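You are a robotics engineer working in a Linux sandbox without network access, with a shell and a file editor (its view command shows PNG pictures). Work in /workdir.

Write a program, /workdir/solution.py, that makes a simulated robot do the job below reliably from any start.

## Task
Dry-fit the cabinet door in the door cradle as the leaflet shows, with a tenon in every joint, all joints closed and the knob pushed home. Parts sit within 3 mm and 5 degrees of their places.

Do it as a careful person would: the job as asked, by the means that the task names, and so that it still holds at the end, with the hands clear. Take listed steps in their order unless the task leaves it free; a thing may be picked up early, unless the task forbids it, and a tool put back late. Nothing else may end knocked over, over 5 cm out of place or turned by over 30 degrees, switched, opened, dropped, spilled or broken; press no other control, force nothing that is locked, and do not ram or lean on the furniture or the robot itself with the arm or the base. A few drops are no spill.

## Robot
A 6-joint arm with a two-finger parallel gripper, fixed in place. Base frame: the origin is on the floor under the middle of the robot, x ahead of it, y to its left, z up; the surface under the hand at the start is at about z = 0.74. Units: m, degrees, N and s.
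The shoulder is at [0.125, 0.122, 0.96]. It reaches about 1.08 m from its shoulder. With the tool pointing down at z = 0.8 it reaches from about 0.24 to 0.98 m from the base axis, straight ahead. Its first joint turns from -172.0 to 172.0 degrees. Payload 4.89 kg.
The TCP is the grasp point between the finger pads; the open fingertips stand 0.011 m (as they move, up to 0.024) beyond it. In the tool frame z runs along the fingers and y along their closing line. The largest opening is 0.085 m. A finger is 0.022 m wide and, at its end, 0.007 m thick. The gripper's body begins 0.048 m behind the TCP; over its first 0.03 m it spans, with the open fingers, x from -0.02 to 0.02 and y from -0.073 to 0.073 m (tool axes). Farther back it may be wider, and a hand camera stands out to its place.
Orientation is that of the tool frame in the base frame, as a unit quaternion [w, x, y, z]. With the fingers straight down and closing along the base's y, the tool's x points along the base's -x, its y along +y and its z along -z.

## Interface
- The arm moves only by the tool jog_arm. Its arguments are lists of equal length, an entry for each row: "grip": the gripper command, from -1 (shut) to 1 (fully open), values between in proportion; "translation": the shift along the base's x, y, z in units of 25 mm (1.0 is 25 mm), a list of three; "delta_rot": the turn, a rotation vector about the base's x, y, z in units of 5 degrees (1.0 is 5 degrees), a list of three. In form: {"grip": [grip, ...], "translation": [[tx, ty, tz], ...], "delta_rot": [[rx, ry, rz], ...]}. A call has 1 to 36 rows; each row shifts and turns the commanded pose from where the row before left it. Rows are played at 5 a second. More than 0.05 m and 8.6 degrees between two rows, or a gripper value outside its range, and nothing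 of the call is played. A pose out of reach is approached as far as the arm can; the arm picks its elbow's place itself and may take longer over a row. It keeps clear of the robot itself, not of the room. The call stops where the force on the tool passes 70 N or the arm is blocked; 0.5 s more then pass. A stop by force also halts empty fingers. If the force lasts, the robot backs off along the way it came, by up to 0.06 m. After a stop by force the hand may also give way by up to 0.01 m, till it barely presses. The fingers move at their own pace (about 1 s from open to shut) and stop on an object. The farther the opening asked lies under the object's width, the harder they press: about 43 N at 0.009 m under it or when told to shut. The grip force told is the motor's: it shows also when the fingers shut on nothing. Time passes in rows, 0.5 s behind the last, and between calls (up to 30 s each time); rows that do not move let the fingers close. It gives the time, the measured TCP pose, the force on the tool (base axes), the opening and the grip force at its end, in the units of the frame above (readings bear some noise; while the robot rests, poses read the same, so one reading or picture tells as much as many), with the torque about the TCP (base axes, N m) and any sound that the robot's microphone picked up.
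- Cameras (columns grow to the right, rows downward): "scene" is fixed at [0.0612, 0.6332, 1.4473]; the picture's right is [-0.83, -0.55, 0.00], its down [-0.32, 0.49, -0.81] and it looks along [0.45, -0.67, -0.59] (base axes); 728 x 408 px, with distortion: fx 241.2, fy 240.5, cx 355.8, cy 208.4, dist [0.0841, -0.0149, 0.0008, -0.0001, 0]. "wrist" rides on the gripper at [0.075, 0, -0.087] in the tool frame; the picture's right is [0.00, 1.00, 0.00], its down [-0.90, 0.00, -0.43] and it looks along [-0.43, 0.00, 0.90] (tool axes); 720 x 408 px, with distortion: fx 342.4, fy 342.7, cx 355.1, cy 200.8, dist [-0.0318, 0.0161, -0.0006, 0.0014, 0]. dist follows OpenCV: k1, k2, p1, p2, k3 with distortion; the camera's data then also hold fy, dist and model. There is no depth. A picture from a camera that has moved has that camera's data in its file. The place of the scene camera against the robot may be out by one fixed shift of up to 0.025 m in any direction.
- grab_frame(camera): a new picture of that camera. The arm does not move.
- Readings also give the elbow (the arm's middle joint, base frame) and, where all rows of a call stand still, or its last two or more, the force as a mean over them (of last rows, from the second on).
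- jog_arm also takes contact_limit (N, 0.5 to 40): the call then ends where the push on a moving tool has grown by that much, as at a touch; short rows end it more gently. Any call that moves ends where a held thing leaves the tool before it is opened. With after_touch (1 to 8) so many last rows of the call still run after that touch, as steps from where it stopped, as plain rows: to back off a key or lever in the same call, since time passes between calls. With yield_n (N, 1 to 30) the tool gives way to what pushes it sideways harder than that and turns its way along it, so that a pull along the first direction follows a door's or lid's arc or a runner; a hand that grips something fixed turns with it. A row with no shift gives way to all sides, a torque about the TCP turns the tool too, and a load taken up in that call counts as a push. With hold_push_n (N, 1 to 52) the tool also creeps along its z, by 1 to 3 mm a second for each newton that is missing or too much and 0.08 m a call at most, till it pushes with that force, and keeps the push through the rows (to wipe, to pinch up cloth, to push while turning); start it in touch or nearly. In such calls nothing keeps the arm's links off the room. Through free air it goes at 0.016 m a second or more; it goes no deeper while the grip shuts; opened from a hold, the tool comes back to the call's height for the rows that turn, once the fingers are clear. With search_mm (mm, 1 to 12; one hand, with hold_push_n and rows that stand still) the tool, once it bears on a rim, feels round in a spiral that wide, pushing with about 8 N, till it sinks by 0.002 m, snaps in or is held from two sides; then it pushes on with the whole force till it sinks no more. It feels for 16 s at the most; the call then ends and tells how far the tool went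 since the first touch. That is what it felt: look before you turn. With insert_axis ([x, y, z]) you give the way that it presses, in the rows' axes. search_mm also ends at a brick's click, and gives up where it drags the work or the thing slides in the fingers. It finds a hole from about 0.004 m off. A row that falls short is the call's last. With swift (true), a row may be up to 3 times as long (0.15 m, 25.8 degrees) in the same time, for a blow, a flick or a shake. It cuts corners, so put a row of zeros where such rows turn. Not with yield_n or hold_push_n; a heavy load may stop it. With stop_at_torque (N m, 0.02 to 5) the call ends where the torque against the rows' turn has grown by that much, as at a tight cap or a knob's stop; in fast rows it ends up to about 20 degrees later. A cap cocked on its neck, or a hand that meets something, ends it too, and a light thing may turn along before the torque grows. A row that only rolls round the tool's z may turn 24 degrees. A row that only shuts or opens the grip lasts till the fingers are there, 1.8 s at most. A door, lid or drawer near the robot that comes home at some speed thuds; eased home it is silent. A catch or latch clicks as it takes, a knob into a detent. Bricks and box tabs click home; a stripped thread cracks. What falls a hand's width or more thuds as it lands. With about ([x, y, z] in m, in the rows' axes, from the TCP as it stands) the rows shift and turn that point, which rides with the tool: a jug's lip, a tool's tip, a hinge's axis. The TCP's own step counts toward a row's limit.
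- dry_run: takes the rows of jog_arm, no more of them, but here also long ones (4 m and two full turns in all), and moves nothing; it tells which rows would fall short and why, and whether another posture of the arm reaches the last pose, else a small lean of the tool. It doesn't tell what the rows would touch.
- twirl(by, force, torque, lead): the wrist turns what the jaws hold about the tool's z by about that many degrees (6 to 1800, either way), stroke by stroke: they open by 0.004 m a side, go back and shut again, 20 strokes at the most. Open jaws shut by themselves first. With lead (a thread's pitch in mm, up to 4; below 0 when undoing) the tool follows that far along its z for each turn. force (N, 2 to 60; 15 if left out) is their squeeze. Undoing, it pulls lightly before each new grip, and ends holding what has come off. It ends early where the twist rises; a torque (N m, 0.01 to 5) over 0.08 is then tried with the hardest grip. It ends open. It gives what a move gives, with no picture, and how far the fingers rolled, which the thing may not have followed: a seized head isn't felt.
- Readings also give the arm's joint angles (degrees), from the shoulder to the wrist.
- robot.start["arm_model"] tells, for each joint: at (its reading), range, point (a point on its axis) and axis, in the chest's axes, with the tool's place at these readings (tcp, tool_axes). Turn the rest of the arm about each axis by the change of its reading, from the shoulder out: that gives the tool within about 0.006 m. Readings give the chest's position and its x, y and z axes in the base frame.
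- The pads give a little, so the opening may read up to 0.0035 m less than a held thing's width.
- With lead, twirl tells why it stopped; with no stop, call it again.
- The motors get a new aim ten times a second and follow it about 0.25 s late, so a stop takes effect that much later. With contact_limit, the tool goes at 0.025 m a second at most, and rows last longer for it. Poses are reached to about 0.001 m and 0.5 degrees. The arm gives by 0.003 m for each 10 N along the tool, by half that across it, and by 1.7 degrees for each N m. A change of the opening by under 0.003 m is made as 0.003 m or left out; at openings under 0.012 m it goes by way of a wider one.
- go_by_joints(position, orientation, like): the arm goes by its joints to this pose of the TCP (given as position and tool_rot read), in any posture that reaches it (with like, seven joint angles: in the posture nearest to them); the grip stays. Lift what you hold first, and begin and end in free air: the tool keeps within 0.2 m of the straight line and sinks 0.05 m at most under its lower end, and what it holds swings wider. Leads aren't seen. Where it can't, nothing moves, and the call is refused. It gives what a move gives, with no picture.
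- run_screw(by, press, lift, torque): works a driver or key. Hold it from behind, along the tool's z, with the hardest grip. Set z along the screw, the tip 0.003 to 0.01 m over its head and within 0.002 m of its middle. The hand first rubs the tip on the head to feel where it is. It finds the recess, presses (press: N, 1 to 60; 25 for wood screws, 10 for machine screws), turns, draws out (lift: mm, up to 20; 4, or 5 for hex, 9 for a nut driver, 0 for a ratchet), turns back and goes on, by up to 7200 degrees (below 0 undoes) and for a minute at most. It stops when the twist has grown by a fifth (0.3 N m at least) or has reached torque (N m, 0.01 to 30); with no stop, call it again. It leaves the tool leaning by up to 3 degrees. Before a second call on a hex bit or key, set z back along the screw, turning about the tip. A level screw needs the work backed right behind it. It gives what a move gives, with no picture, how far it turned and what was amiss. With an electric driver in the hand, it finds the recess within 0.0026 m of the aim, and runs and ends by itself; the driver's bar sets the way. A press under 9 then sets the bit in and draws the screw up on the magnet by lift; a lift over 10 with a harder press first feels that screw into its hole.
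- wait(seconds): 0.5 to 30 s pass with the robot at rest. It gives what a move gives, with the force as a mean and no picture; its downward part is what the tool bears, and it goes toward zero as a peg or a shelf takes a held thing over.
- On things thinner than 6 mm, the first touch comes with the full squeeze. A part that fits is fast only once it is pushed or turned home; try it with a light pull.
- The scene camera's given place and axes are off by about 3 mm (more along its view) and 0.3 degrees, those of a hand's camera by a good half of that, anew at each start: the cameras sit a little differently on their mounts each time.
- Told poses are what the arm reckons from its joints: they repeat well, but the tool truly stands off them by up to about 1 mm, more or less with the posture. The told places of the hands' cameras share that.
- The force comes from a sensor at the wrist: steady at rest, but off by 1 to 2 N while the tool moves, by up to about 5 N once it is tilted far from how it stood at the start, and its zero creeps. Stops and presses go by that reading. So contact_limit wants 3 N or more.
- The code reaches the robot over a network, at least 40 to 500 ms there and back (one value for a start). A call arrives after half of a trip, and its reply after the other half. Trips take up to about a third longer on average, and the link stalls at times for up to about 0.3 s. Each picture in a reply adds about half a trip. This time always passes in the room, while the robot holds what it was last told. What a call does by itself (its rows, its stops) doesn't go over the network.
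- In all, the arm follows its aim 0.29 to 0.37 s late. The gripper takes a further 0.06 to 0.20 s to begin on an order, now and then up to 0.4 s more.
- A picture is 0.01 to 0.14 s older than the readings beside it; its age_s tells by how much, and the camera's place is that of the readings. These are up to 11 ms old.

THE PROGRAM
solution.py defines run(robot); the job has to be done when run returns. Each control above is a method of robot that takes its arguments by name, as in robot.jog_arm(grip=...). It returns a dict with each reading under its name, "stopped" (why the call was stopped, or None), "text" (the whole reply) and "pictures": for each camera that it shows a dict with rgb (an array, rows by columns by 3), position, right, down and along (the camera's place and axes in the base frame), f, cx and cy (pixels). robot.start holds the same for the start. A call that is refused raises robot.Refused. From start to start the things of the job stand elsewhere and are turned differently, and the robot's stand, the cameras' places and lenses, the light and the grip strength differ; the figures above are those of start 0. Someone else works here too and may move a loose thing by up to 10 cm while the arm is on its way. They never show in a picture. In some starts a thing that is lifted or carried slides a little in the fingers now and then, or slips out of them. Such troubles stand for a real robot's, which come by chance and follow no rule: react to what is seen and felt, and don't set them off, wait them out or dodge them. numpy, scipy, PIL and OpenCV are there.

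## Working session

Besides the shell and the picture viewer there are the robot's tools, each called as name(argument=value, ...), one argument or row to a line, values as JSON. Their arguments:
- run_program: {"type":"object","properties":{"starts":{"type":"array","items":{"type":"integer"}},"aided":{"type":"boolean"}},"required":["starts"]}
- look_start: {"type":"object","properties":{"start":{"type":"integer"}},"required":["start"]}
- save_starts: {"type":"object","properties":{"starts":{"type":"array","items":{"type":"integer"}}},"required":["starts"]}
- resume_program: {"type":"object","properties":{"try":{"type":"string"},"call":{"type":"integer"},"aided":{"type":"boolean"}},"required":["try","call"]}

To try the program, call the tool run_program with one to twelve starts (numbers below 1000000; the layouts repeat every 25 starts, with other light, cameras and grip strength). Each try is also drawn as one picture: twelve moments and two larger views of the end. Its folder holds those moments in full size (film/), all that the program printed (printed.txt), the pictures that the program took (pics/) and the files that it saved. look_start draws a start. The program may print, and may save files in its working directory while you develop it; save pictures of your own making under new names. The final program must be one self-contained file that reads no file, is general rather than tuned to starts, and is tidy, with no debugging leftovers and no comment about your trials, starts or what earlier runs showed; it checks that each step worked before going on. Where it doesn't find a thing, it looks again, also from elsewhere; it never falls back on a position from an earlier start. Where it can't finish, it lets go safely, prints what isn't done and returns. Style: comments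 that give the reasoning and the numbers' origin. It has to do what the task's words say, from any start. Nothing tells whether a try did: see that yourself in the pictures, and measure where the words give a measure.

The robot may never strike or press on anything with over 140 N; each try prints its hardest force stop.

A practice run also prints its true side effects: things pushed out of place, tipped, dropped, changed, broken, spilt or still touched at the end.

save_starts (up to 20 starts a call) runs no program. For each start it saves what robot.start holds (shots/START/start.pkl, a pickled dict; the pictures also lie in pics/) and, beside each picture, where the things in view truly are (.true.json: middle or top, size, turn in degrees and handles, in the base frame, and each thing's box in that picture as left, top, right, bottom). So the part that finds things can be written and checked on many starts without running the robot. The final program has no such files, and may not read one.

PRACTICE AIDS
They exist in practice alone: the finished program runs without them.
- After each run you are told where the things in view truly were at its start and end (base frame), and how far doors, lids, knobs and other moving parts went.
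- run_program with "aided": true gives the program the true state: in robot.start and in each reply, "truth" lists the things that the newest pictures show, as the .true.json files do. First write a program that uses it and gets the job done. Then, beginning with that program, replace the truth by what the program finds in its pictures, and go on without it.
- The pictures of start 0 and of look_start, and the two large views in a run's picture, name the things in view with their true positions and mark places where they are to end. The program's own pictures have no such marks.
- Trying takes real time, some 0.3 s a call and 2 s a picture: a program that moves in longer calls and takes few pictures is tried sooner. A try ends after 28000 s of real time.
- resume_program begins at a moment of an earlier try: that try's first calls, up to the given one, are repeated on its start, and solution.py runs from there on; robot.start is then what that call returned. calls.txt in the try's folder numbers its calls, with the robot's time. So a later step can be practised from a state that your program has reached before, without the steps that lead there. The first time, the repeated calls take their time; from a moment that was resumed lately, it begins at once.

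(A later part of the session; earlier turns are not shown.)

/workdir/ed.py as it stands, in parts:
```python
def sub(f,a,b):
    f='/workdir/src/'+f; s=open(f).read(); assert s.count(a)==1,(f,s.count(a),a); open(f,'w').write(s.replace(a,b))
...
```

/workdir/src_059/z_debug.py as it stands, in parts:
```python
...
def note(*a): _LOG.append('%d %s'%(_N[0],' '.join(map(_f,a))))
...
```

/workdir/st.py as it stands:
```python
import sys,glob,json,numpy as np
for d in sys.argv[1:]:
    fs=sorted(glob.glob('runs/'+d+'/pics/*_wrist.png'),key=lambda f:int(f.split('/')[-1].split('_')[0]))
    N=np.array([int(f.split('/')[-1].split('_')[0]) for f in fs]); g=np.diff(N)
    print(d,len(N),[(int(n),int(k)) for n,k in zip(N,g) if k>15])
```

```bash
cd /workdir && sed -n 1950,2440p solution.py
```

```text
            grasp.stopover = first, pose
        return cost + more, grasp, goal

    def slots(self, panel):
        """The poses in which a panel can stand in a vacant slot."""
        return [pose @ way for pose in self.bench.holder_places(PANEL, [panel]) for way in PANEL.symmetries]

    def resting_places(self, part, avoid):
        """Poses in which a part can be set down: for each group of attitudes, a list for each spot."""
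        if part.shape is PANEL:
            return [[self.slots(part)]]
        # Behind the door there will be little room, and an upright part gains nothing in its own place.
        behind = bench_frame(self.cradle) @ box(-120, 120, 0, 250, 0, 10)
        others = np.concatenate([boxes_of(self.things, [] if part.pose[2, 2] > 0.99 else [part]), avoid, [behind]])
        spots = self.parking_spots(part, others)
        # The wrist cannot turn far enough for a knob whose peg points away from the robot.
        yaws = YAWS[:7] if part.shape is KNOB else YAWS

        def poses_at(spot, attitudes):
            poses = (shift(*spot) @ turn(z=yaw) @ resting(part.shape, way) for yaw in yaws for way in attitudes)
            return [pose for pose in poses if clearance(pose @ part.shape.boxes, others) > 20]

        return [[poses_at(spot, attitudes) for spot in spots] for attitudes in ATTITUDES[part.shape]]

    def moves(self, part, avoid):
        """Yields (grasp, goal, nearer) for ways to set a part down, the most useful first; `nearer`
        are the poses that are nearer to upright than that goal."""
        nearer = []
        for group in self.resting_places(part, avoid):
            for goals in group:
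                while goals and (plan := self.plan(part, goals, 40 * Z, for_fitting=False))[1]:
                    _, grasp, goal = plan
                    yield grasp, goal, nearer
                    goals = [other for other in goals if abs(other - goal)[:, 2:].max() > 0.1]
            nearer = sum(group, nearer)

    def restage(self, part, avoid=NO_BOXES):
        """Set a part down in the open, upright or else, if possible, so that it can be turned on
        from there; tell whether it could be reached."""
        hand, chosen = self.hand, None
        for grasp, goal, nearer in itertools.islice(self.moves(part, avoid), 30):
            leads_on = not nearer or hand.plan(part, nearer, 40 * Z, for_fitting=False, start=goal)[1]
            if leads_on or not chosen:
                chosen = grasp, goal
            if leads_on:
                break
        if chosen:
            grasp, goal = chosen
            hand.take(part, grasp)
            hand.put_down(goal)
            if part.shape is KNOB:  # it may roll
                self.bench.recover(part)
        return bool(chosen)

    def way_out(self, part, tool, movable, gain):
        """The shifts, one after the other, by which a lying part is dragged into the open or at least
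        gains that much room; or None.  A panel that lies on the bench goes to its front edge, where
        it is to overhang.  The way leads through `movable` parts only if it must."""
        hand, others, bench = self.hand, boxes_of(self.things, [part]), bench_frame(self.cradle)
        walls = boxes_of(self.things, [part, *movable])
        walls = walls[[not part.rests_on(wall[None]) for wall in walls]]
        obstacles, soft = hand.obstacles([part, *movable]), boxes_of(movable)
        # It may sink to the bench on the way.
        column = np.concatenate([shift(z=z) @ part.boxes for z in (0, TABLE + part.shape.half.min() - part.place[2])])
        both = np.concatenate([column, tool @ hand_boxes(0)])
        start, first_room = apply(inv(bench), part.place), clearance(column, walls, 60)
        to_edge = part.shape is PANEL and part.place[2] < TABLE + 5
        queue, done = [(0, [(0, 0)])], set()
        while queue:
            cost, path = heapq.heappop(queue)
            x, y = path[-1]
            if (x, y) in done or abs(start[0] + x) > END - 85:
                continue
            done.add((x, y))
            move = shift(*bench[:3, :2] @ (x, y))
            room = clearance(move @ column, walls, 60)
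            gap = min(room - min(first_room - 1, 5), hand.gap([move @ tool], hand_boxes(0), obstacles) - 2)
            if gap < 0:
                continue
            # With its middle 18 mm inside the edge the panel is safe from falling.
            inside, out = start[1] + y - FRONT - 18, norm((move @ part.pose)[:2, 3])
            arrived = (inside < 5 if to_edge else inside > 40) and 450 < out < 880
            if arrived and clearance(move @ column, others, 60) > 45:
                return np.array([*path, (x, y - inside * to_edge)]) @ bench[:3, :2].T
            if room > first_room + gain and inside > 40:
                return np.array(path) @ bench[:3, :2].T
            crowding = clearance(move @ both, soft)
            toll = 1 + max(0, 20 - min(gap, crowding)) / 5 + 20 * (crowding < 2)
            snags = [way @ bench[:3, :2] for place, way in self.snags if norm(apply(move, part.place) - place) < 60]
            for dx, dy in itertools.product((-10, 0, 10), repeat=2):
                if inside + dy > -5:
                    length = np.hypot(dx, dy) * (1 + 50 * sum(way @ (dx, dy) > 5 for way in snags))
                    heapq.heappush(queue, (cost + toll * length, path + [(x + dx, y + dy)]))
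        return None

    def drag_out(self, part):
        """Drag a lying part to where it can be taken, or some of the way, or first clear that way;
        tell whether any of this worked."""
        sky = part.place + 500 * Z
        top = sky - Z * first_hit(sky, -Z[None], part.boxes)
        movable = [other for other in self.loose(*ATTITUDES) if other is not part and not part.rests_on(other.boxes)]
        # Leaning, the fingers bear on the rim of their ends, 11 mm off their axis.
        stances = (0, 0), (20, 11), (-20, -11), (0, 6), (0, -6), (35, 11), (-35, -11), (55, 11), (-55, -11)
        for gain, (lean, aside), yaw in itertools.product((np.inf, 25, 10), stances, YAWS):
            tool = shift(*top) @ turn(z=yaw) @ turn(y=lean) @ DOWN @ shift(aside, 0, -fingertip(0))
            if (path := self.way_out(part, tool, movable, gain)) is None:
                continue
            both = np.concatenate([part.boxes, tool @ hand_boxes(0)])
            swept = np.concatenate([shift(*offset) @ both for offset in path])
            in_way = [other for other in movable
                      if clearance(swept, other.boxes) < min(2, clearance(part.boxes, other.boxes) - 1)]
            if not in_way:
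                self.hand.drag(tool, np.diff(path, axis=0))
                places, part.pose = part.place + path, shift(*path[-1]) @ part.pose
                self.bench.recover(part)
                if len(ahead := places[norm(places - part.place, axis=1).argmin():]) > 4:
                    self.snags.append((part.place, unit(ahead[3] - ahead[0])))
                return True
            if any(self.restage(other, grown(swept, 30)) for other in in_way):
                return True
        return False

    def topple(self, part):
        """Pull a part that stands against something over by its top edge; tell whether there was a way."""
        hand, others, face = self.hand, boxes_of(self.things, [part]), part.pose[:3, 1]
        level = unit(np.cross(face, Z))
        uphill = np.cross(level, face)
        half, half_height = abs(np.array([level, uphill]) @ part.pose[:3, :3]) @ part.shape.half
        for sign, share, lean, way in itertools.product((1, -1), (0, 0.35, -0.35, 0.7, -0.7), (0, 10, 20), BOTH_WAYS):
            away = sign * np.cross(Z, level)
            sky = part.place + share * half * level + sign * (part.shape.half[1] - 0.1) * face + 500 * uphill
            brow = sky - uphill * first_hit(sky, -uphill[None], part.boxes)
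            # It falls once its top is a third of its height beyond its foot.
            pull = 2 * half_height * (0.35 - min(0, uphill @ away)) * away
            # The fingertips, 22 mm wide, reach 4 mm in over the edge.
            tool = shift(*brow - 4 * away) @ turn(*lean * np.cross(Z, away)) @ shift(*11 * away)
            tool[:3, :3] = tool[:3, :3] @ np.c_[away, np.cross(Z, away), Z]
            tool = tool @ way @ DOWN @ shift(z=-fingertip(0))
            fall = rod(brow + 3 * away, brow + 2 * half_height * away, level, half, 0.75 * half_height)
            tools = [shift(*offset) @ tool for offset in (25 * Z, 0 * Z, pull / 2, pull)]
            if clearance(fall[None], others) > 0 and hand.gap(tools, hand_boxes(0), hand.obstacles([part])) > 1:
                hand.drag(tool, [pull / 6] * 6)
                part.pose = shift(*half_height * away) @ part.pose
                self.bench.recover(part)
                return True
        return False

    def shove_out(self, part):
        """Push a leaning part sideways off what it leans on; tell whether there was a way."""
        face = part.pose[:3, 1 if abs(part.pose[2, 1]) > 0.1 else 0]
        hand, level = self.hand, unit(np.cross(face, Z))
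        uphill = np.cross(level, face)
        half, half_slope = abs(np.array([level, uphill]) @ part.pose[:3, :3]) @ part.shape.half
        length, others = min(2 * half, 90) + 40, boxes_of(self.things, [part])

        def room(way, boxes):
            core = grown(part.boxes, -2.5)
            return min(clearance(shift(*along * way) @ core, boxes) for along in np.linspace(20, length, 6))

        # It must not take along what is to stay where it is.
        ways = sorted((way for way in (level, -level) if room(way, boxes_of(self.loose(BLOCK, STAND))) > 0),
                      key=lambda way: -room(way, others))
        # Most of the friction is at its foot, so it turns least when pushed under its middle.
        for way, share, lean, yaw in itertools.product(ways, (-0.4, 0, 0.3), (0, 25), YAWS):
            tip = part.place - (half + 20) * way + share * half_slope * uphill - 4 * Z
            leaning = turn(*np.cross(20 * way + lean * unit(tip * (1, 1, 0)), Z))  # the fingertips lead
            tool = shift(*tip) @ leaning @ turn(z=yaw) @ DOWN @ shift(z=-fingertip(0))
            tools = [shift(*along * way) @ tool for along in np.linspace(0, length, 8)]
            if (hand.gap(tools, hand_boxes(0), hand.obstacles([part])) > 2
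                    and clearance(tool @ hand_boxes(0), part.boxes) > 4):
                hand.shove(tool, length * way)
                part.pose = shift(*0.6 * length * way) @ part.pose
                self.bench.recover(part)
                return True
        return False

    def make_room(self, part):
        """Push the stand 25 mm away from a part that it hems in, with the fingertips in its middle
        pocket; tell whether that could be done.  Once is all, as it must stay within 50 mm."""
        hand, stands = self.hand, self.loose(STAND)
        for stand, way, lean in itertools.product(stands, BOTH_WAYS, (0, 10, -10)):
            if stand.strayed or clearance(stand.boxes, part.boxes) > 20:
                continue
            away = stand.pose[:3, 0] * np.sign((stand.place - part.place) @ stand.pose[:3, 0])
            tool = stand.pose @ shift(z=5) @ turn(x=lean) @ way @ DOWN @ shift(z=-fingertip(0))
            push = (13 + 25) * away  # the fingertips have 13 mm of play there
            riders = [other for other in self.loose(PANEL) if other is not part and other.rests_on(stand.boxes)]
            if (hand.gap([shift(z=60) @ tool, tool, shift(*push) @ tool], hand_boxes(0), hand.obstacles([stand])) > 2
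                    and clearance(shift(*25 * away) @ stand.boxes, boxes_of(self.things, [stand, part, *riders])) > 3):
                hand.shove(tool, push)
                stand.strayed = True
                for thing in (stand, *riders):
                    thing.pose = shift(*25 * away) @ thing.pose
                self.bench.recover(part)
                return True
        return False

    def free(self, part):
        """Do one thing that makes a part easier to take, or gets it out of the way."""
        if self.restage(part):
            return
        tilt = np.degrees(np.arccos(min(1, abs(part.pose[2, :3]).max())))
        steep = abs(part.pose[2, 1]) < 0.6 and part.shape is not KNOB
        # One that sticks in a slot or socket would take its holder along.
        stuck = steep and clearance(grown(part.boxes, -2), boxes_of(self.loose(BLOCK, STAND))) < 0
        # On a slope the dragging fingertips may slide off, and over 25 degrees they will.
        remedies = [remedy for remedy, suits in ((self.topple, steep and (tilt > 4 or part.shape is PANEL)),
                                                 (self.shove_out, tilt > 4), (self.drag_out, tilt < 25))
                    if suits and part.strayed and not stuck]
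        for remedy in sorted(remedies, key=lambda remedy: (part, remedy) == self.last_remedy):
            if remedy(part):
                self.last_remedy = part, remedy
                return
        gaps = {other: clearance(other.boxes, part.boxes, 100) for other in self.loose(*ATTITUDES) if other is not part}
        near = sorted((other for other in gaps if gaps[other] < 100), key=gaps.get)
        if any(self.restage(other, grown(part.boxes, 90)) for other in near):
            return
        if stuck or not (part.strayed and self.make_room(part)):
            raise Failed(f"the {part.shape.name} cannot be reached")

    def fetch(self, seat):
        """Take a part for this seat: one that has strayed, or else the easiest.  Where a part first
        had to be set down elsewhere, do only that; tell whether one is in the hand."""
        hand, home = self.hand, self.cradle.pose @ seat.pose
        goals = [home @ symmetry for symmetry in seat.shape.symmetries]
        if not self.loose(seat.shape):
            raise Lost(next(part for part in self.bench.missing if part.shape is seat.shape))
        if seat.shape is BORED_STILE and not self.bench.bore_known:
            self.bench.face_bore(*self.loose(BORED_STILE))
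        plans = []
        for part in self.loose(seat.shape):
            cost, grasp, goal = self.plan(part, goals, -(seat.depth + 20) * self.along(*seat.way), for_fitting=True)
            plans.append((not part.strayed, cost + norm(part.place[:2]) / 500, part, grasp, goal))
        *_, part, grasp, goal = min(plans, key=lambda plan: plan[:2])
        for other in self.loose(PANEL, *ATTITUDES):
            if other is not part and clearance(grown(home @ seat.shape.boxes, 6), other.boxes) < 0:
                self.free(other)
                return False
        if grasp is None:
            self.free(part)
            return False
        self.symmetry = inv(home) @ goal
        hand.open_to(WIDEST)
        self.sight(seat, self.entry(seat) @ self.symmetry @ grasp.tool)
        hand.take(part, grasp)
        return True

    def sight(self, seat, tool):
        """Measure a seat's guides with the arm nearly as it will stand to put the part in, so
        that the arm's own errors are the same both times."""
        hand = self.hand
        if seat.shape is KNOB:
            views = []
            for offset in ((0, -45, 20), (35, -25, 0), (-35, -25, 0), (0, -15, -12)):
                if Posture(shift(*self.along(*offset)) @ tool).possible:
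                    hand.travel(shift(*self.along(*offset)) @ tool)
                    views.append(hand.look())
        else:
            mouth = apply(self.cradle.pose, [point for _, point in seat.guides])
            views = hand.look_at(mouth if norm(mouth[0] - mouth[-1]) > 80 else [mouth.mean(0)], tool, 135)
        for guide in dict.fromkeys(guide.part if guide else self.cradle for guide, _ in seat.guides):
            spread = freedom(guide.pose, (0.6, 0.6, 0.4), (0.15, 0.15, 0.3 if guide.shape.half[0] > 100 else 0.8))
            expected = guide.pose
            if fit(guide, views, self.things, spread) < SEEN - 0.1:
                guide.pose = expected
                more = self.bench.look_around(self.entry(seat)[:3, 3], 200)
                if fit(guide, views + more, self.things, spread) < SEEN - 0.1:
                    raise Failed(f"the {guide.shape.name} that is to take the {seat.name} does not show")
        if seat.shape is KNOB and (bore_contrast(self.seats[-2].part.pose, views, self.things) or 1) < BORE_SEEN:
            raise Failed("no bore shows on the knob side")

    def dip_into_cradle(self, seat):
        """The slot is only 1 mm wider than the stile, too little to aim both ends at.  So one long
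        edge is dipped in first and laid against the slot's wall, which squares the stile."""
        hand, edge = self.hand, shift(0, 10, -22.5)

        def tool(x, y, z, roll):
            rolled = shift(x, y, z) @ edge @ turn(x=-roll) @ inv(edge)
            return self.entry(seat) @ rolled @ self.symmetry @ inv(hand.in_tool)

        for x in (0, 0.8, -0.8, 0, 1.6, -1.6):
            hand.travel(tool(0, -1.5, 30, 10))
            hand.check_hold()
            if not hand.lower(tool(x, -1.5, 4, 10)):
                continue
            hand.settle(tool(x, -1.5, 2.5, 10), self.leading_end(seat), 0.4)
            # Bearing on one end, the stile would turn in the fingers from about 4 N on.
            if not hand.feel_down((3.3, 1.4), 1.5):
                self.arm.follow([tool(x, *step) for step in ((0, -2.2, 10), (1.1, -2.2, 10), (1.1, -2.7, 6),
                                                             (1.1, -3.5, 3), (1.1, -5, 0), (0, -6, 0))],
                                contact_limit=14)
                return
            self.arm.move_by(12 * Z)
        raise Missed(f"the {seat.name} does not go into the cradle")

    def feel_into_joint(self, seat):
        """Feel the part into its guides; where it bears on a rim, lift it and aim a little aside.
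        The chamfers of tenons and panels take up 1.6 mm."""
        hand = self.hand
        for x, y in ((0, 0), (0, 1), (0, -1), (1, 0), (-1, 0), (0, 0), (0, 2), (0, -2), (2, 0), (-2, 0)):
            # From lower down, the hole's rim would show right behind the part's own edge.
            hand.travel(shift(z=40) @ self.tool_at_entry(seat))
            hand.check_hold()
            aim = shift(*self.along(x, y, 2.5)) @ self.tool_at_entry(seat)
            if not hand.lower(shift(z=1.5) @ aim):
                continue
            hand.settle(aim, self.leading_end(seat), 0.25)
            if not hand.feel_down((3.5, 1.5, 1.5, 1.5), 2.8 if seat.shape is BORED_STILE else 4.5):
                return
            self.arm.move_by(12 * Z)
        raise Missed(f"the {seat.name} does not go in")

    def press_home(self, seat):
        """Go down till the part stops.  If that is short of home, either it has slid down in the
        fingers, or it sticks and is eased to one side."""
        arm = self.arm

        def short():
            return arm.tool[2, 3] - self.tool_at_entry(seat)[2, 3] + seat.depth

        for x, y in ((0, 0.5), (0, -1), (0.6, 0.5), (-1.2, 0), (0.6, 1), (0, -2), (0, 1)):
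            arm.move_by(-(short() + 8) * Z, pace=3.5, contact_limit=8)
            if short() > 2.5:
                self.hand.check_hold()
            if short() < 2.5:
                return
            arm.move_by(1.5 * Z)
            arm.move_by(self.along(x, y, 0))
        lack = short()
        arm.move_by((seat.depth - lack + 12) * Z, pace=6)
        raise Missed(f"the {seat.name} sticks {lack:.0f} mm short of home")

    def slide_knob_in(self, seat):
        """The loose door rocks back under 0.4 N, so the peg can't be pushed in.  It keeps the door
        rocked back by 3 mm and seeks the spot where the door's own weight slips the bore onto it:
        in a spiral while it is on the face, and away from the wall that it feels once it is in."""
        hand, arm, stile = self.hand, self.arm, self.seats[-2].part
        # The peg has 0.9 mm of play; these points are 0.75 mm apart and reach 3 mm out.
        radii = 0.75 * np.sqrt(np.arange(50) / np.pi)
        angles = 2 * np.pi * radii / 0.75
        spiral = np.c_[radii * np.cos(angles), 0 * radii, radii * np.sin(angles)]

        hand.travel(shift(*self.along(0, -12, 0)) @ self.tool_at_entry(seat))
        hand.check_hold()
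        entry, upright = self.tool_at_entry(seat), stile.pose
        hand.settle(shift(*self.along(0, -2.5, 0)) @ entry, self.leading_end(seat), 0.25)
        arm.move_by(0 * Z, rest=4)
        free, step, face, deepest, on_face = arm.force, 5.5 * Y, np.inf, -np.inf, [0 * X] * 2
        for _ in spiral[1:]:
            # The arm follows only steps of over 1 mm, so a smaller one is made by way of a step back.
            rows = [-2.4 * Y, step - step[1] * Y + 2.4 * Y] if step[1] < 2.4 else []
            rows += [step[1] * Y / 2] * 2 + [0 * Y] * 4
            arm.play([np.r_[self.along(*row), 0, 0, 0] for row in rows], contact_limit=8)
            wall = (arm.force - free) @ self.cradle.pose[:3, :3] * (1, 0, 1)
            rocking = Thing(stile.shape, upright @ shift(y=2))
            seen = fit(rocking, [hand.look()], self.loose(KNOB), freedom(upright, (0.5, 2.5, 0.3), (1, 0.1, 0.2)))
            rocked = (inv(upright) @ rocking.pose)[1, 3]
            x, y, z = (arm.tool - entry)[:3, 3] @ self.cradle.pose[:3, :3]
            at, depth = np.array([x, 0, z]), y - rocked
            face = min(face, depth)
            sunk = depth - np.clip(face, 0, 3)  # the face is met late if the knob sits askew in the fingers
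            if sunk > 8 or seen < SEEN:
                break
            inside = depth > min(face + 0.35, 2)
            if not inside:
                on_face.append(wall)
            wall = wall - np.median(on_face, axis=0)  # the sensor's zero creeps
            if depth > deepest + 0.35:  # half of the peg's chamfer, and more than the reading's noise
                deepest, centre, turns = depth, at, 0
            # On the face, friction alone makes up to 0.9 N.  Arm and pads give by 0.25 mm for each N.
            if norm(wall) > (0.5 if inside else 1) and (inside or norm(at) < 2):
                centre, turns = at + 0.2 * unit(wall) + 0.25 * wall, 0
            elif rocked > 2:
                turns += 1
            step = centre + spiral[turns] - at + Y * (3.3 - rocked) * (abs(3.3 - rocked) > 1.2)
        if sunk < 6.5:  # not deep enough to carry the knob's weight
            arm.move_by(self.along(0, -35, 0), pace=2)
            raise Missed("the knob does not go in")
        arm.move_by(self.along(0, -rocked, 0), pace=2.4)

    def pinch_knob(self, seat):
        """Push the knob home with one finger on its head and the other behind the stile."""
        hand, arm, stile = self.hand, self.arm, self.seats[-2].part
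        width = 20 + 40 - seat.depth
        middle = stile.pose @ shift(0, 10 - width / 2, BORE_HEIGHT - 12 + fingertip(width))
        hand.open_to(width + 26)
        tool = min((middle @ way @ DOWN for way in BOTH_WAYS), key=lambda tool: abs(Posture(tool).roll))
        hand.travel(shift(z=45) @ tool)
        hand.settle(shift(z=35) @ tool, [(0, 0, 12)], 0.4)
        if arm.move_by(tool[:3, 3] - arm.tool[:3, 3], pace=4, contact_limit=5):
            arm.grip(width + 10)
            arm.grip(width + 4)
            arm.grip(0)
        closed = arm.opening
        arm.grip(width + 26)
        arm.move_by(45 * Z, pace=8)
        return closed < width + 1

    def check(self, seat, part):
        """Measure a part that should be in its seat."""
        part.pose = home = self.home(seat)
        views = self.hand.look_at_part(part, self.arm.tool, 135)
        slant = 0.2 if seat.shape.half[0] > 100 else 0.6
        seen = fit(part, views, self.things, freedom(home, (1, 1, 1), (0.5, slant, slant)))
        if seen < SEEN - 0.05:
            raise Lost(part)

    def put_back(self):
        """Set the held part down where it was taken; a panel goes into a slot, where it cannot fall."""
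        hand, obstacles = self.hand, self.hand.obstacles()
        slots = self.slots(hand.held) if hand.held.shape is PANEL else []
        slots = [pose for pose in slots if hand.rate(hand.grasp, pose @ hand.grasp.tool, 40 * Z, obstacles) < np.inf]
        hand.put_down(min(slots, key=lambda pose: norm(pose - hand.source), default=hand.source))

    def advance(self, seat):
        """Take the next step towards filling a seat."""
        hand = self.hand
        if hand.held:  # it did not go in; a new look at the seat and a new hold may do better
            self.put_back()
        elif seat.shape is KNOB and (knob := self.occupant(seat, short=9)):
            self.knob_home = self.pinch_knob(seat)
            self.check(seat, knob)
        elif self.fetch(seat):
            if seat.shape is KNOB:
                self.slide_knob_in(seat)
                hand.let_go()
            else:
                (self.dip_into_cradle if seat.shape is PLAIN_STILE else self.feel_into_joint)(seat)
                self.press_home(seat)
                self.check(seat, hand.let_go())

    def recover(self, part, seat, fallen=False):
        """Find a part again.  One that was meant for this seat may have fallen into it, or part way."""
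        shorts = np.arange(0, seat.depth, 3) if part.shape is seat.shape else ()
        guesses = [shift(*-short * self.along(*seat.way)) @ self.home(seat) for short in shorts]
        self.bench.recover(part, guesses, fallen)

    def fill(self, seat):
        misses = 0
        for _ in range(20):
            try:
                self.advance(seat)
            except Slipped:
                part = self.hand.drop_load()
                self.arm.move_by(40 * Z)
                self.recover(part, seat, fallen=True)
            except Lost as lost:
                self.recover(lost.part, seat)
            except Missed:
                if (misses := misses + 1) == 4:
                    raise
                continue
            seat.part = self.occupant(seat) if seat.shape is not KNOB or self.knob_home else None
            if seat.part:
                seat.part.fixed = True
                return
        raise Failed(f"the {seat.name} could not be put in")

    def withdraw(self):
        """Set down what is still held, and take the hand up and away from the door."""
        hand = self.hand
        with contextlib.suppress(Failed):
            if hand.held:
                self.put_back()
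        with contextlib.suppress(Failed):
            if self.arm.holding:
                self.arm.move_by(-350 * Z, contact_limit=4)
                hand.let_go()
            hand.travel(shift(520, -100, TABLE + 350) @ DOWN)

    def run(self):
        try:
            self.bench.find_everything()
            for seat in self.seats:
                self.fill(seat)
            # The bored stile is at its height only while all the joints under it are closed.
            top = self.seats[-2]
            top.part.fixed = False
            self.check(top, top.part)
            top.part = self.occupant(top)
            if not top.part:
                raise Failed("the door has opened")
            print("The door is fitted together and the knob is home.")
        except (Failed, self.arm.robot.Refused) as failure:
            print(f"Stopped: {failure}.  Not in place:", ", ".join(seat.name for seat in self.seats if not seat.part))
        self.withdraw()


def run(robot):
    Job(robot).run()
```

```bash
cd /workdir && cat build.sh ed.py && ls src && grep -n "def fill" -A28 src/g_job.py && tail -5 src/e_*.py | cat -A | tail -8; head -4 src/f_*.py
```

```text
#!/bin/bash
cd /workdir
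if [ "$1" = final ]; then cat src/[a-y]_*.py | grep -v '^ *note(' > solution.py; else cat src/[a-z]_*.py $1 > solution.py; fi
python3 -m py_compile solution.py
def sub(f,a,b):
    f='/workdir/src/'+f; s=open(f).read(); assert s.count(a)==1,(f,s.count(a),a); open(f,'w').write(s.replace(a,b))
def cut(f,a,b,new):
    f='/workdir/src/'+f; s=open(f).read(); assert s.count(a)==1,(f,a); i=s.index(a); j=s.index(b,i) if b else len(s); open(f,'w').write(s[:i]+new+s[j:])
a_geometry.py
b_shapes.py
c_vision.py
d_search.py
e_arm.py
f_hand.py
g_job.py
z_debug.py
147:    def fill_holder(self, shape):
148-        parts = [Thing(shape, pose) for pose in self.holder_places(shape)]
149-        self.things += parts
150-        for part in parts:
151-            if fit(part, self.views, self.things, on_level(0.7, 0.7)) < SEEN - 0.1:
152-                self.things.remove(part)
153-
154-    def take_stock(self, offset):
155-        self.views = self.survey(offset)
156-        survey = Survey(list(self.views))
157-        self.things[:] = [survey.leaflet()]
158-        if not self.find_cradle(survey):
159-            return
160-        self.hand.room = room_round(self.cradle)
161-        survey = Survey(list(self.views))
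162-        self.find(survey, [(BLOCK, way) for way in BOTH_WAYS])
163-        self.find(survey, [(STAND, UPRIGHT)])
164-        self.calibrate()
165-        self.fill_holder(TENON)
166-        self.fill_holder(PANEL)
167-        self.find(survey, STILES, 2)
168-        self.find(survey, RAILS, 3)
169-        self.find(survey, [(KNOB, UPRIGHT)], floors=(TABLE, TABLE + CRADLE_FLOOR))
170-        self.calibrate()
171-        self.face_cradle()
172-
173-    def find_everything(self):
174-        """Take stock; if anything is lacking, do it anew from other viewpoints."""
175-        for offset in ((0, 0, 0), (60, 110, 0), (-50, -110, 0)):
--
850:    def fill(self, seat):
851-        misses = 0
852-        for _ in range(20):
853-            try:
854-                self.advance(seat)
855-            except Slipped:
856-                part = self.hand.drop_load()
857-                note("fell", part.shape.name, part.place)
858-                self.arm.move_by(40 * Z)
859-                self.recover(part, seat, fallen=True)
860-            except Lost as lost:
861-                note("lost", lost.part.shape.name, lost.part.place)
862-                self.recover(lost.part, seat)
863-            except Missed:
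864-                note("failed", _tb.format_exc().split(':')[-1].strip())
865-                if (misses := misses + 1) == 4:
866-                    raise
867-                continue
868-            seat.part = self.occupant(seat) if seat.shape is not KNOB or self.knob_home else None
869-            if seat.part:
870-                seat.part.fixed = True
871-                return
872-        raise Failed(f"the {seat.name} could not be put in")
873-
874-    def withdraw(self):
875-        """Set down what is still held, and take the hand up and away from the door."""
876-        hand = self.hand
877-        with contextlib.suppress(Failed):
878-            if hand.held:
        self.play([np.zeros(6)])  # the arm comes to rest, and the reading is as new as the picture$
        picture = self.robot.grab_frame(camera="wrist")["pictures"]["wrist"]$
        return View(self.lens, picture, self.tool[:3, 3], self.opening)$
$
$
# ---------------------------------------------------------------------------------------------
# Handling: getting about without touching, and taking, carrying and letting go of parts
# ---------------------------------------------------------------------------------------------
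```

```bash
cd /workdir && python3 - <<'E'
from ed import sub
sub('g_job.py','''                note("fell", part.shape.name, part.place)
''','''                note("fell", part.shape.name, part.place)
                print(f"Searching: the {part.shape.name} has slipped out of the fingers.")
''')
sub('g_job.py','''                note("lost", lost.part.shape.name, lost.part.place)
''','''                note("lost", lost.part.shape.name, lost.part.place)
                print(f"Searching: {lost}.")
''')
sub('g_job.py','''            except Missed:
                note("failed", _tb.format_exc().split(':')[-1].strip())
                if (misses := misses + 1) == 4:
                    raise
                continue
''','''            except Missed as missed:
                if (misses := misses + 1) == 4:
                    raise
                print(f"Trying again: {missed}.")
                continue
''')
f='src/f_hand.py'; s=open(f).read().rstrip('\n')+'\n\n\n'; open(f,'w').write(s)
E
./build.sh final && python3 lint.py; diff final_b.py solution.py; cp solution.py final_c.py; awk 'length>120' solution.py | wc -l
```

```text
undefined set()
1558a1559,1560
> 
> 
2393a2396
>                 print(f"Searching: the {part.shape.name} has slipped out of the fingers.")
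2396a2400
>                 print(f"Searching: {lost}.")
2398c2402
<             except Missed:
---
>             except Missed as missed:
2400a2405
>                 print(f"Trying again: {missed}.")
0
```

run_program(
  starts=[200,203,205,208,210],
  aided=false,
)

```text
start 200: the program ran to its end; ended at 1835 s after 1168 calls; force stops 0; side effects: none; picture: runs/062_start200/film.png
truly, at the start (base frame, m): plain door stile middle [0.817, -0.089, 0.762], turned 100.0 degrees; bored door stile middle [0.524, -0.125, 0.762], turned 96.0 degrees; door end rail middle [0.55, 0.08, 0.795], turned 67.0 degrees; beech tenon middle [0.706, -0.358, 0.772], turned -71.0 degrees; beech tenon middle [0.779, -0.401, 0.772], turned -71.0 degrees; twin-grooved rail middle [0.551, 0.352, 0.795], turned -156.0 degrees; beech tenon middle [0.727, -0.419, 0.772], turned -71.0 degrees; beech tenon middle [0.811, -0.323, 0.772], turned -71.0 degrees; door end rail middle [0.893, 0.206, 0.795], turned -136.0 degrees; beech tenon middle [0.758, -0.34, 0.772], turned -71.0 degrees; beech tenon middle [0.831, -0.383, 0.772], turned -71.0 degrees; walnut door panel middle [0.71, 0.2, 0.81], turned -90.0 degrees; walnut door panel middle [0.77, 0.2, 0.81], turned -90.0 degrees; walnut door knob middle [0.607, -0.161, 0.76], turned 156.0 degrees; tenon block middle [0.74, -0.38, 0.752], turned -71.0 degrees
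truly, at the end (base frame, m): plain door stile middle [0.71, -0.1, 0.774], turned 90.0 degrees; bored door stile middle [0.71, -0.098, 0.929], turned -90.0 degrees; door end rail middle [0.71, 0.028, 0.852], turned -90.0 degrees; twin-grooved rail middle [0.71, -0.099, 0.852], turned 90.0 degrees; door end rail middle [0.709, -0.226, 0.852], turned 90.0 degrees; walnut door panel middle [0.71, -0.036, 0.851], turned -90.0 degrees; walnut door panel middle [0.71, -0.162, 0.851], turned -90.0 degrees; walnut door knob middle [0.694, -0.098, 0.937], turned 94.0 degrees
Searching: the twin-grooved rail has slipped out of the fingers.
Searching: the end rail has slipped out of the fingers.
Searching: the bored stile has slipped out of the fingers.
The door is fitted together and the knob is home.

start 203: the program ran to its end; ended at 1916 s after 1247 calls; force stops 0; side effects: none; picture: runs/062_start203/film.png
truly, at the start (base frame, m): plain door stile middle [0.785, -0.102, 0.762], turned -86.0 degrees; bored door stile middle [0.642, -0.149, 0.762], turned -91.0 degrees; door end rail middle [0.765, 0.37, 0.795], turned -97.0 degrees; beech tenon middle [0.767, -0.369, 0.772], turned -75.0 degrees; beech tenon middle [0.837, -0.416, 0.772], turned -75.0 degrees; twin-grooved rail middle [0.971, 0.379, 0.795], turned -109.0 degrees; beech tenon middle [0.784, -0.431, 0.772], turned -75.0 degrees; beech tenon middle [0.874, -0.341, 0.772], turned -75.0 degrees; door end rail middle [0.679, 0.068, 0.795], turned -9.0 degrees; beech tenon middle [0.82, -0.355, 0.772], turned -75.0 degrees; beech tenon middle [0.89, -0.402, 0.772], turned -75.0 degrees; walnut door panel middle [0.869, 0.294, 0.81], turned -83.0 degrees; walnut door panel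 middle [0.929, 0.301, 0.81], turned -83.0 degrees; walnut door knob middle [0.723, -0.231, 0.76], turned 120.0 degrees
truly, at the end (base frame, m): plain door stile middle [0.86, -0.05, 0.774], turned -90.0 degrees; bored door stile middle [0.861, -0.05, 0.929], turned -90.0 degrees; door end rail middle [0.861, -0.177, 0.852], turned 90.0 degrees; twin-grooved rail middle [0.86, -0.05, 0.852], turned -90.0 degrees; door end rail middle [0.86, 0.077, 0.852], turned -90.0 degrees; walnut door panel middle [0.86, 0.013, 0.851], turned -90.0 degrees; walnut door panel middle [0.86, -0.113, 0.851], turned -90.0 degrees; walnut door knob middle [0.844, -0.05, 0.938], turned 91.0 degrees
Searching: the plain stile has slipped out of the fingers.
Searching: the panel has slipped out of the fingers.
The door is fitted together and the knob is home.

start 205: the program ran to its end; ended at 1577 s after 999 calls; force stops 0; side effects: none; picture: runs/062_start205/film.png
truly, at the start (base frame, m): plain door stile middle [0.73, -0.157, 0.762], turned -84.0 degrees; bored door stile middle [0.653, -0.15, 0.762], turned -95.0 degrees; door end rail middle [0.655, 0.043, 0.795], turned 129.0 degrees; beech tenon middle [0.858, -0.342, 0.772], turned -83.0 degrees; beech tenon middle [0.921, -0.399, 0.772], turned -83.0 degrees; twin-grooved rail middle [0.947, 0.061, 0.795], turned -83.0 degrees; beech tenon middle [0.866, -0.406, 0.772], turned -83.0 degrees; beech tenon middle [0.967, -0.328, 0.772], turned -83.0 degrees; door end rail middle [0.762, 0.11, 0.795], turned 25.0 degrees; beech tenon middle [0.913, -0.335, 0.772], turned -83.0 degrees; beech tenon middle [0.975, -0.392, 0.772], turned -83.0 degrees; walnut door panel middle [0.895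, 0.174, 0.81], turned -99.0 degrees; walnut door panel middle [0.954, 0.165, 0.81], turned -99.0 degrees; walnut door knob middle [0.662, -0.374, 0.76], turned 123.0 degrees; rail stand middle [0.836, 0.184, 0.752], turned -99.0 degrees
truly, at the end (base frame, m): plain door stile middle [0.86, -0.1, 0.774], turned -90.0 degrees; bored door stile middle [0.86, -0.1, 0.93], turned -90.0 degrees; door end rail middle [0.861, 0.026, 0.852], turned -90.0 degrees; twin-grooved rail middle [0.86, -0.101, 0.852], turned -90.0 degrees; door end rail middle [0.859, -0.227, 0.852], turned 90.0 degrees; walnut door panel middle [0.86, -0.037, 0.851], turned -90.0 degrees; walnut door panel middle [0.86, -0.164, 0.851], turned -90.0 degrees; walnut door knob middle [0.844, -0.1, 0.938], turned 84.0 degrees
The door is fitted together and the knob is home.

start 208: the program ran to its end; ended at 1297 s after 961 calls; force stops 0; side effects: none; picture: runs/062_start208/film.png
truly, at the start (base frame, m): plain door stile middle [0.698, -0.006, 0.762], turned 101.0 degrees; bored door stile middle [0.605, -0.127, 0.762], turned -85.0 degrees; door end rail middle [0.641, 0.172, 0.795], turned -174.0 degrees; beech tenon middle [0.79, -0.305, 0.772], turned -104.0 degrees; beech tenon middle [0.829, -0.38, 0.772], turned -104.0 degrees; twin-grooved rail middle [0.602, 0.114, 0.795], turned -59.0 degrees; beech tenon middle [0.775, -0.367, 0.772], turned -104.0 degrees; beech tenon middle [0.897, -0.331, 0.772], turned -104.0 degrees; door end rail middle [0.937, 0.105, 0.795], turned 49.0 degrees; beech tenon middle [0.844, -0.318, 0.772], turned -104.0 degrees; beech tenon middle [0.882, -0.393, 0.772], turned -104.0 degrees; walnut door panel middle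 [0.848, 0.3, 0.81], turned -90.0 degrees; walnut door panel middle [0.908, 0.3, 0.81], turned -90.0 degrees; walnut door knob middle [0.788, -0.513, 0.76], turned -23.0 degrees
truly, at the end (base frame, m): plain door stile middle [0.811, -0.05, 0.774], turned 90.0 degrees; bored door stile middle [0.81, -0.049, 0.93], turned -90.0 degrees; door end rail middle [0.811, 0.077, 0.852], turned -91.0 degrees; twin-grooved rail middle [0.811, -0.05, 0.852], turned -91.0 degrees; door end rail middle [0.81, -0.176, 0.852], turned 91.0 degrees; walnut door panel middle [0.811, 0.013, 0.851], turned -90.0 degrees; walnut door panel middle [0.81, -0.113, 0.851], turned -90.0 degrees; walnut door knob middle [0.794, -0.05, 0.937], turned -92.0 degrees
The door is fitted together and the knob is home.

start 210: the program ran to its end; ended at 1417 s after 987 calls; force stops 0; side effects: none; picture: runs/062_start210/film.png
truly, at the start (base frame, m): plain door stile middle [0.627, -0.124, 0.762], turned -92.0 degrees; bored door stile middle [0.519, -0.109, 0.762], turned 91.0 degrees; door end rail middle [0.573, -0.063, 0.795], turned -73.0 degrees; beech tenon middle [0.662, -0.387, 0.772], turned -88.0 degrees; beech tenon middle [0.719, -0.448, 0.772], turned -88.0 degrees; twin-grooved rail middle [0.978, 0.089, 0.795], turned 22.0 degrees; beech tenon middle [0.664, -0.451, 0.772], turned -88.0 degrees; beech tenon middle [0.772, -0.382, 0.772], turned -88.0 degrees; door end rail middle [0.875, 0.0, 0.795], turned 27.0 degrees; beech tenon middle [0.717, -0.384, 0.772], turned -88.0 degrees; beech tenon middle [0.774, -0.446, 0.772], turned -88.0 degrees; walnut door panel middle [0.768, 0.177, 0.81], turned -94.0 degrees; walnut door panel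 middle [0.828, 0.172, 0.81], turned -94.0 degrees; walnut door knob middle [0.688, -0.191, 0.76], turned -64.0 degrees
truly, at the end (base frame, m): plain door stile middle [0.76, -0.1, 0.774], turned -90.0 degrees; bored door stile middle [0.759, -0.1, 0.93], turned -90.0 degrees; door end rail middle [0.76, 0.026, 0.852], turned -90.0 degrees; twin-grooved rail middle [0.76, -0.1, 0.852], turned 91.0 degrees; door end rail middle [0.76, -0.227, 0.852], turned 90.0 degrees; walnut door panel middle [0.76, -0.037, 0.851], turned -90.0 degrees; walnut door panel middle [0.76, -0.164, 0.851], turned -90.0 degrees; walnut door knob middle [0.743, -0.1, 0.937], turned 88.0 degrees
The door is fitted together and the knob is home.
```

View /workdir/runs/062_start200/film.png

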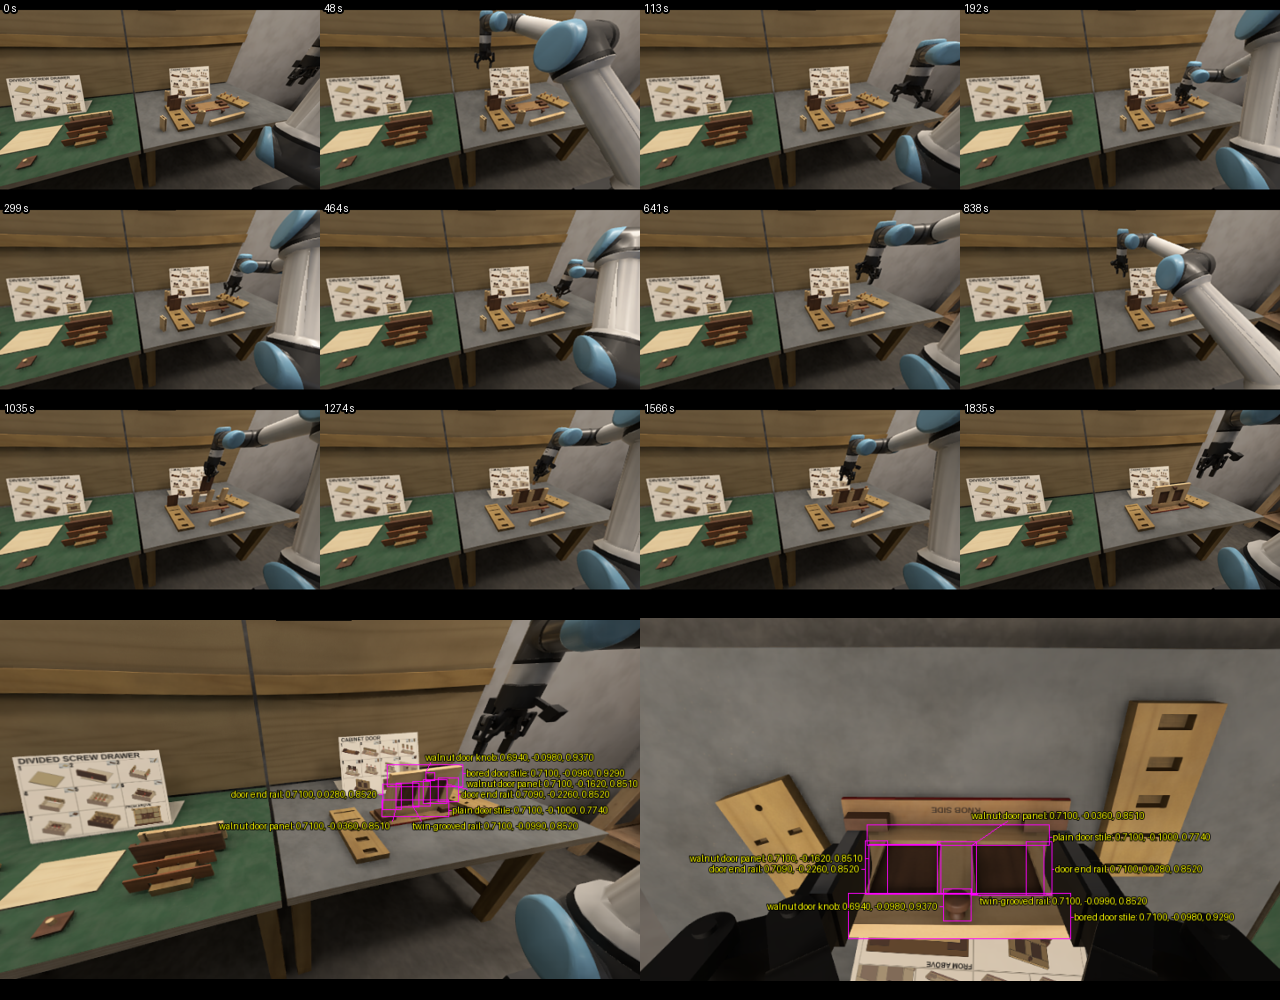

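```bash
cd /workdir && for s in 200 203 205 208 210; do echo == $s; python3 st.py 062_start$s; done
```

```text
== 200
062_start200 230 [(176, 20), (242, 17), (296, 20), (353, 20), (409, 16), (451, 16), (528, 21), (646, 21), (707, 22), (771, 17), (823, 18), (875, 20), (930, 19), (1104, 23), (1198, 19)]
== 203
062_start203 241 [(320, 21), (377, 19), (431, 23), (490, 21), (554, 22), (618, 20), (678, 20), (785, 16), (863, 16), (884, 21), (945, 22), (1008, 16), (1055, 18), (1135, 20), (1279, 20)]
== 205
062_start205 181 [(180, 21), (249, 16), (302, 21), (412, 18), (469, 21), (529, 16), (652, 20), (715, 20), (851, 19), (934, 20), (1029, 19)]
== 208
062_start208 175 [(174, 24), (244, 22), (302, 16), (354, 22), (412, 19), (468, 18), (525, 21), (587, 22), (710, 16), (760, 22), (892, 21), (982, 20)]
== 210
062_start210 179 [(182, 17), (249, 20), (305, 24), (366, 19), (423, 22), (481, 17), (533, 19), (592, 22), (655, 22), (719, 16), (770, 18), (826, 22), (916, 22), (1010, 24)]
```

run_program(
  starts=[227,229,231,234,244],
  aided=false,
)

```text
start 227: the program ran to its end; ended at 1380 s after 1012 calls; force stops 0; side effects: none; picture: runs/063_start227/film.png
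truly, at the start (base frame, m): plain door stile middle [0.749, -0.058, 0.762], turned -90.0 degrees; bored door stile middle [0.651, 0.016, 0.762], turned 83.0 degrees; door end rail middle [0.74, 0.379, 0.795], turned 167.0 degrees; beech tenon middle [0.817, -0.295, 0.772], turned -112.0 degrees; beech tenon middle [0.845, -0.375, 0.772], turned -112.0 degrees; twin-grooved rail middle [0.754, 0.152, 0.795], turned 167.0 degrees; beech tenon middle [0.794, -0.355, 0.772], turned -112.0 degrees; beech tenon middle [0.92, -0.336, 0.772], turned -112.0 degrees; door end rail middle [0.617, 0.214, 0.795], turned -20.0 degrees; beech tenon middle [0.868, -0.315, 0.772], turned -112.0 degrees; beech tenon middle [0.896, -0.395, 0.772], turned -112.0 degrees; walnut door panel middle [0.86, 0.25, 0.81], turned -90.0 degrees; walnut door panel middle [0.92, 0.25, 0.81], turned -90.0 degrees; walnut door knob middle [0.652, -0.285, 0.76], turned 52.0 degrees; tenon block middle [0.829, -0.334, 0.752], turned -112.0 degrees
truly, at the end (base frame, m): plain door stile middle [0.86, -0.049, 0.774], turned -90.0 degrees; bored door stile middle [0.861, -0.05, 0.929], turned -90.0 degrees; door end rail middle [0.86, -0.176, 0.852], turned 90.0 degrees; twin-grooved rail middle [0.861, -0.049, 0.852], turned 90.0 degrees; door end rail middle [0.86, 0.077, 0.852], turned -90.0 degrees; walnut door panel middle [0.861, 0.014, 0.851], turned -90.0 degrees; walnut door panel middle [0.861, -0.113, 0.851], turned -90.0 degrees; walnut door knob middle [0.844, -0.05, 0.937], turned 91.0 degrees
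The door is fitted together and the knob is home.

start 229: the program ran to its end; ended at 1237 s after 950 calls; force stops 0; side effects: none; picture: runs/063_start229/film.png
truly, at the start (base frame, m): plain door stile middle [0.633, -0.087, 0.762], turned 73.0 degrees; bored door stile middle [0.89, -0.211, 0.762], turned -84.0 degrees; door end rail middle [0.631, 0.132, 0.795], turned -78.0 degrees; beech tenon middle [0.657, -0.341, 0.772], turned -85.0 degrees; beech tenon middle [0.718, -0.4, 0.772], turned -85.0 degrees; twin-grooved rail middle [0.92, -0.018, 0.795], turned 19.0 degrees; beech tenon middle [0.663, -0.405, 0.772], turned -85.0 degrees; beech tenon middle [0.767, -0.331, 0.772], turned -85.0 degrees; door end rail middle [0.536, 0.14, 0.795], turned -3.0 degrees; beech tenon middle [0.712, -0.336, 0.772], turned -85.0 degrees; beech tenon middle [0.773, -0.395, 0.772], turned -85.0 degrees; walnut door panel middle [0.82, 0.263, 0.81], turned -69.0 degrees; walnut door panel middle [0.876, 0.284, 0.81], turned -69.0 degrees; walnut door knob middle [0.877, -0.472, 0.76], turned 149.0 degrees; rail stand middle [0.764, 0.242, 0.752], turned -69.0 degrees
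truly, at the end (base frame, m): plain door stile middle [0.76, -0.049, 0.774], turned 90.0 degrees; bored door stile middle [0.761, -0.051, 0.929], turned -90.0 degrees; door end rail middle [0.76, 0.077, 0.852], turned -90.0 degrees; twin-grooved rail middle [0.76, -0.05, 0.852], turned 91.0 degrees; door end rail middle [0.76, -0.177, 0.852], turned 89.0 degrees; walnut door panel middle [0.76, 0.013, 0.851], turned -90.0 degrees; walnut door panel middle [0.76, -0.113, 0.851], turned -90.0 degrees; walnut door knob middle [0.744, -0.051, 0.937], turned 91.0 degrees
The door is fitted together and the knob is home.

start 231: the program ran to its end; ended at 1463 s after 1156 calls; force stops 0; side effects: none; picture: runs/063_start231/film.png
truly, at the start (base frame, m): plain door stile middle [0.654, 0.028, 0.762], turned -94.0 degrees; bored door stile middle [0.534, -0.026, 0.762], turned -88.0 degrees; door end rail middle [0.53, 0.316, 0.795], turned 177.0 degrees; beech tenon middle [0.796, -0.284, 0.772], turned -95.0 degrees; beech tenon middle [0.845, -0.353, 0.772], turned -95.0 degrees; twin-grooved rail middle [0.861, 0.132, 0.795], turned -148.0 degrees; beech tenon middle [0.79, -0.347, 0.772], turned -95.0 degrees; beech tenon middle [0.906, -0.294, 0.772], turned -95.0 degrees; door end rail middle [0.907, 0.283, 0.795], turned 54.0 degrees; beech tenon middle [0.851, -0.289, 0.772], turned -95.0 degrees; beech tenon middle [0.899, -0.358, 0.772], turned -95.0 degrees; walnut door panel middle [0.76, 0.3, 0.81], turned -90.0 degrees; walnut door panel middle [0.82, 0.3, 0.81], turned -90.0 degrees; walnut door knob middle [0.636, -0.344, 0.76], turned 137.0 degrees; tenon block middle [0.818, -0.318, 0.752], turned -95.0 degrees
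truly, at the end (base frame, m): plain door stile middle [0.76, 0.0, 0.774], turned -90.0 degrees; bored door stile middle [0.76, 0.0, 0.93], turned -90.0 degrees; door end rail middle [0.76, 0.126, 0.852], turned -90.0 degrees; twin-grooved rail middle [0.761, 0.0, 0.852], turned -90.0 degrees; door end rail middle [0.759, -0.127, 0.852], turned 90.0 degrees; walnut door panel middle [0.76, 0.063, 0.851], turned -90.0 degrees; walnut door panel middle [0.76, -0.063, 0.851], turned -90.0 degrees; walnut door knob middle [0.744, 0.0, 0.938], turned 85.0 degrees
Searching: the tenon has slipped out of the fingers.
Searching: the tenon has slipped out of the fingers.
The door is fitted together and the knob is home.

start 234: the program ran to its end; ended at 1553 s after 1091 calls; force stops 0; side effects: none; picture: runs/063_start234/film.png
truly, at the start (base frame, m): plain door stile middle [0.559, -0.024, 0.762], turned 76.0 degrees; bored door stile middle [0.469, 0.054, 0.762], turned -88.0 degrees; door end rail middle [0.604, 0.178, 0.795], turned 135.0 degrees; beech tenon middle [0.711, -0.325, 0.772], turned -75.0 degrees; beech tenon middle [0.781, -0.373, 0.772], turned -75.0 degrees; twin-grooved rail middle [0.848, 0.241, 0.795], turned 14.0 degrees; beech tenon middle [0.728, -0.387, 0.772], turned -75.0 degrees; beech tenon middle [0.817, -0.297, 0.772], turned -75.0 degrees; door end rail middle [0.559, 0.399, 0.795], turned 108.0 degrees; beech tenon middle [0.764, -0.311, 0.772], turned -75.0 degrees; beech tenon middle [0.834, -0.358, 0.772], turned -75.0 degrees; walnut door panel middle [0.71, 0.3, 0.81], turned -90.0 degrees; walnut door panel middle [0.77, 0.3, 0.81], turned -90.0 degrees; walnut door knob middle [0.821, -0.086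, 0.76], turned -123.0 degrees; tenon block middle [0.744, -0.35, 0.752], turned -75.0 degrees
truly, at the end (base frame, m): plain door stile middle [0.711, 0.0, 0.775], turned 90.0 degrees; bored door stile middle [0.672, -0.028, 0.853], turned -56.0 degrees; door end rail middle [0.718, 0.126, 0.853], turned -90.0 degrees; beech tenon middle [0.726, 0.0, 0.907], turned -90.0 degrees; twin-grooved rail middle [0.718, 0.0, 0.853], turned -90.0 degrees; beech tenon middle [0.724, 0.127, 0.907], turned -89.0 degrees; door end rail middle [0.718, -0.136, 0.855], turned 88.0 degrees; beech tenon middle [0.725, -0.144, 0.909], turned -92.0 degrees; walnut door panel middle [0.718, 0.064, 0.851], turned -90.0 degrees; walnut door panel middle [0.719, -0.065, 0.851], turned -90.0 degrees
Trying again: the knob does not go in.
Stopped: the bored stile that is to take the knob does not show.  Not in place: knob

start 244: the program ran to its end; ended at 1411 s after 989 calls; force stops 0; side effects: none; picture: runs/063_start244/film.png
truly, at the start (base frame, m): plain door stile middle [0.753, -0.055, 0.762], turned -91.0 degrees; bored door stile middle [0.678, -0.115, 0.762], turned -101.0 degrees; door end rail middle [0.925, 0.322, 0.795], turned 66.0 degrees; beech tenon middle [0.75, -0.337, 0.772], turned -104.0 degrees; beech tenon middle [0.788, -0.412, 0.772], turned -104.0 degrees; twin-grooved rail middle [0.63, 0.22, 0.795], turned -84.0 degrees; beech tenon middle [0.735, -0.399, 0.772], turned -104.0 degrees; beech tenon middle [0.857, -0.364, 0.772], turned -104.0 degrees; door end rail middle [0.678, 0.064, 0.795], turned -180.0 degrees; beech tenon middle [0.804, -0.35, 0.772], turned -104.0 degrees; beech tenon middle [0.841, -0.426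, 0.772], turned -104.0 degrees; walnut door panel middle [0.866, 0.188, 0.81], turned -91.0 degrees; walnut door panel middle [0.926, 0.187, 0.81], turned -91.0 degrees; walnut door knob middle [0.994, -0.411, 0.76], turned -1.0 degrees; rail stand middle [0.806, 0.189, 0.752], turned -91.0 degrees
truly, at the end (base frame, m): plain door stile middle [0.86, -0.1, 0.774], turned -90.0 degrees; bored door stile middle [0.86, -0.1, 0.93], turned -90.0 degrees; door end rail middle [0.859, -0.226, 0.852], turned 91.0 degrees; twin-grooved rail middle [0.86, -0.1, 0.852], turned -90.0 degrees; door end rail middle [0.86, 0.026, 0.852], turned -91.0 degrees; walnut door panel middle [0.86, -0.037, 0.851], turned -90.0 degrees; walnut door panel middle [0.86, -0.164, 0.851], turned -90.0 degrees; walnut door knob middle [0.844, -0.1, 0.938], turned -88.0 degrees
The door is fitted together and the knob is home.
```

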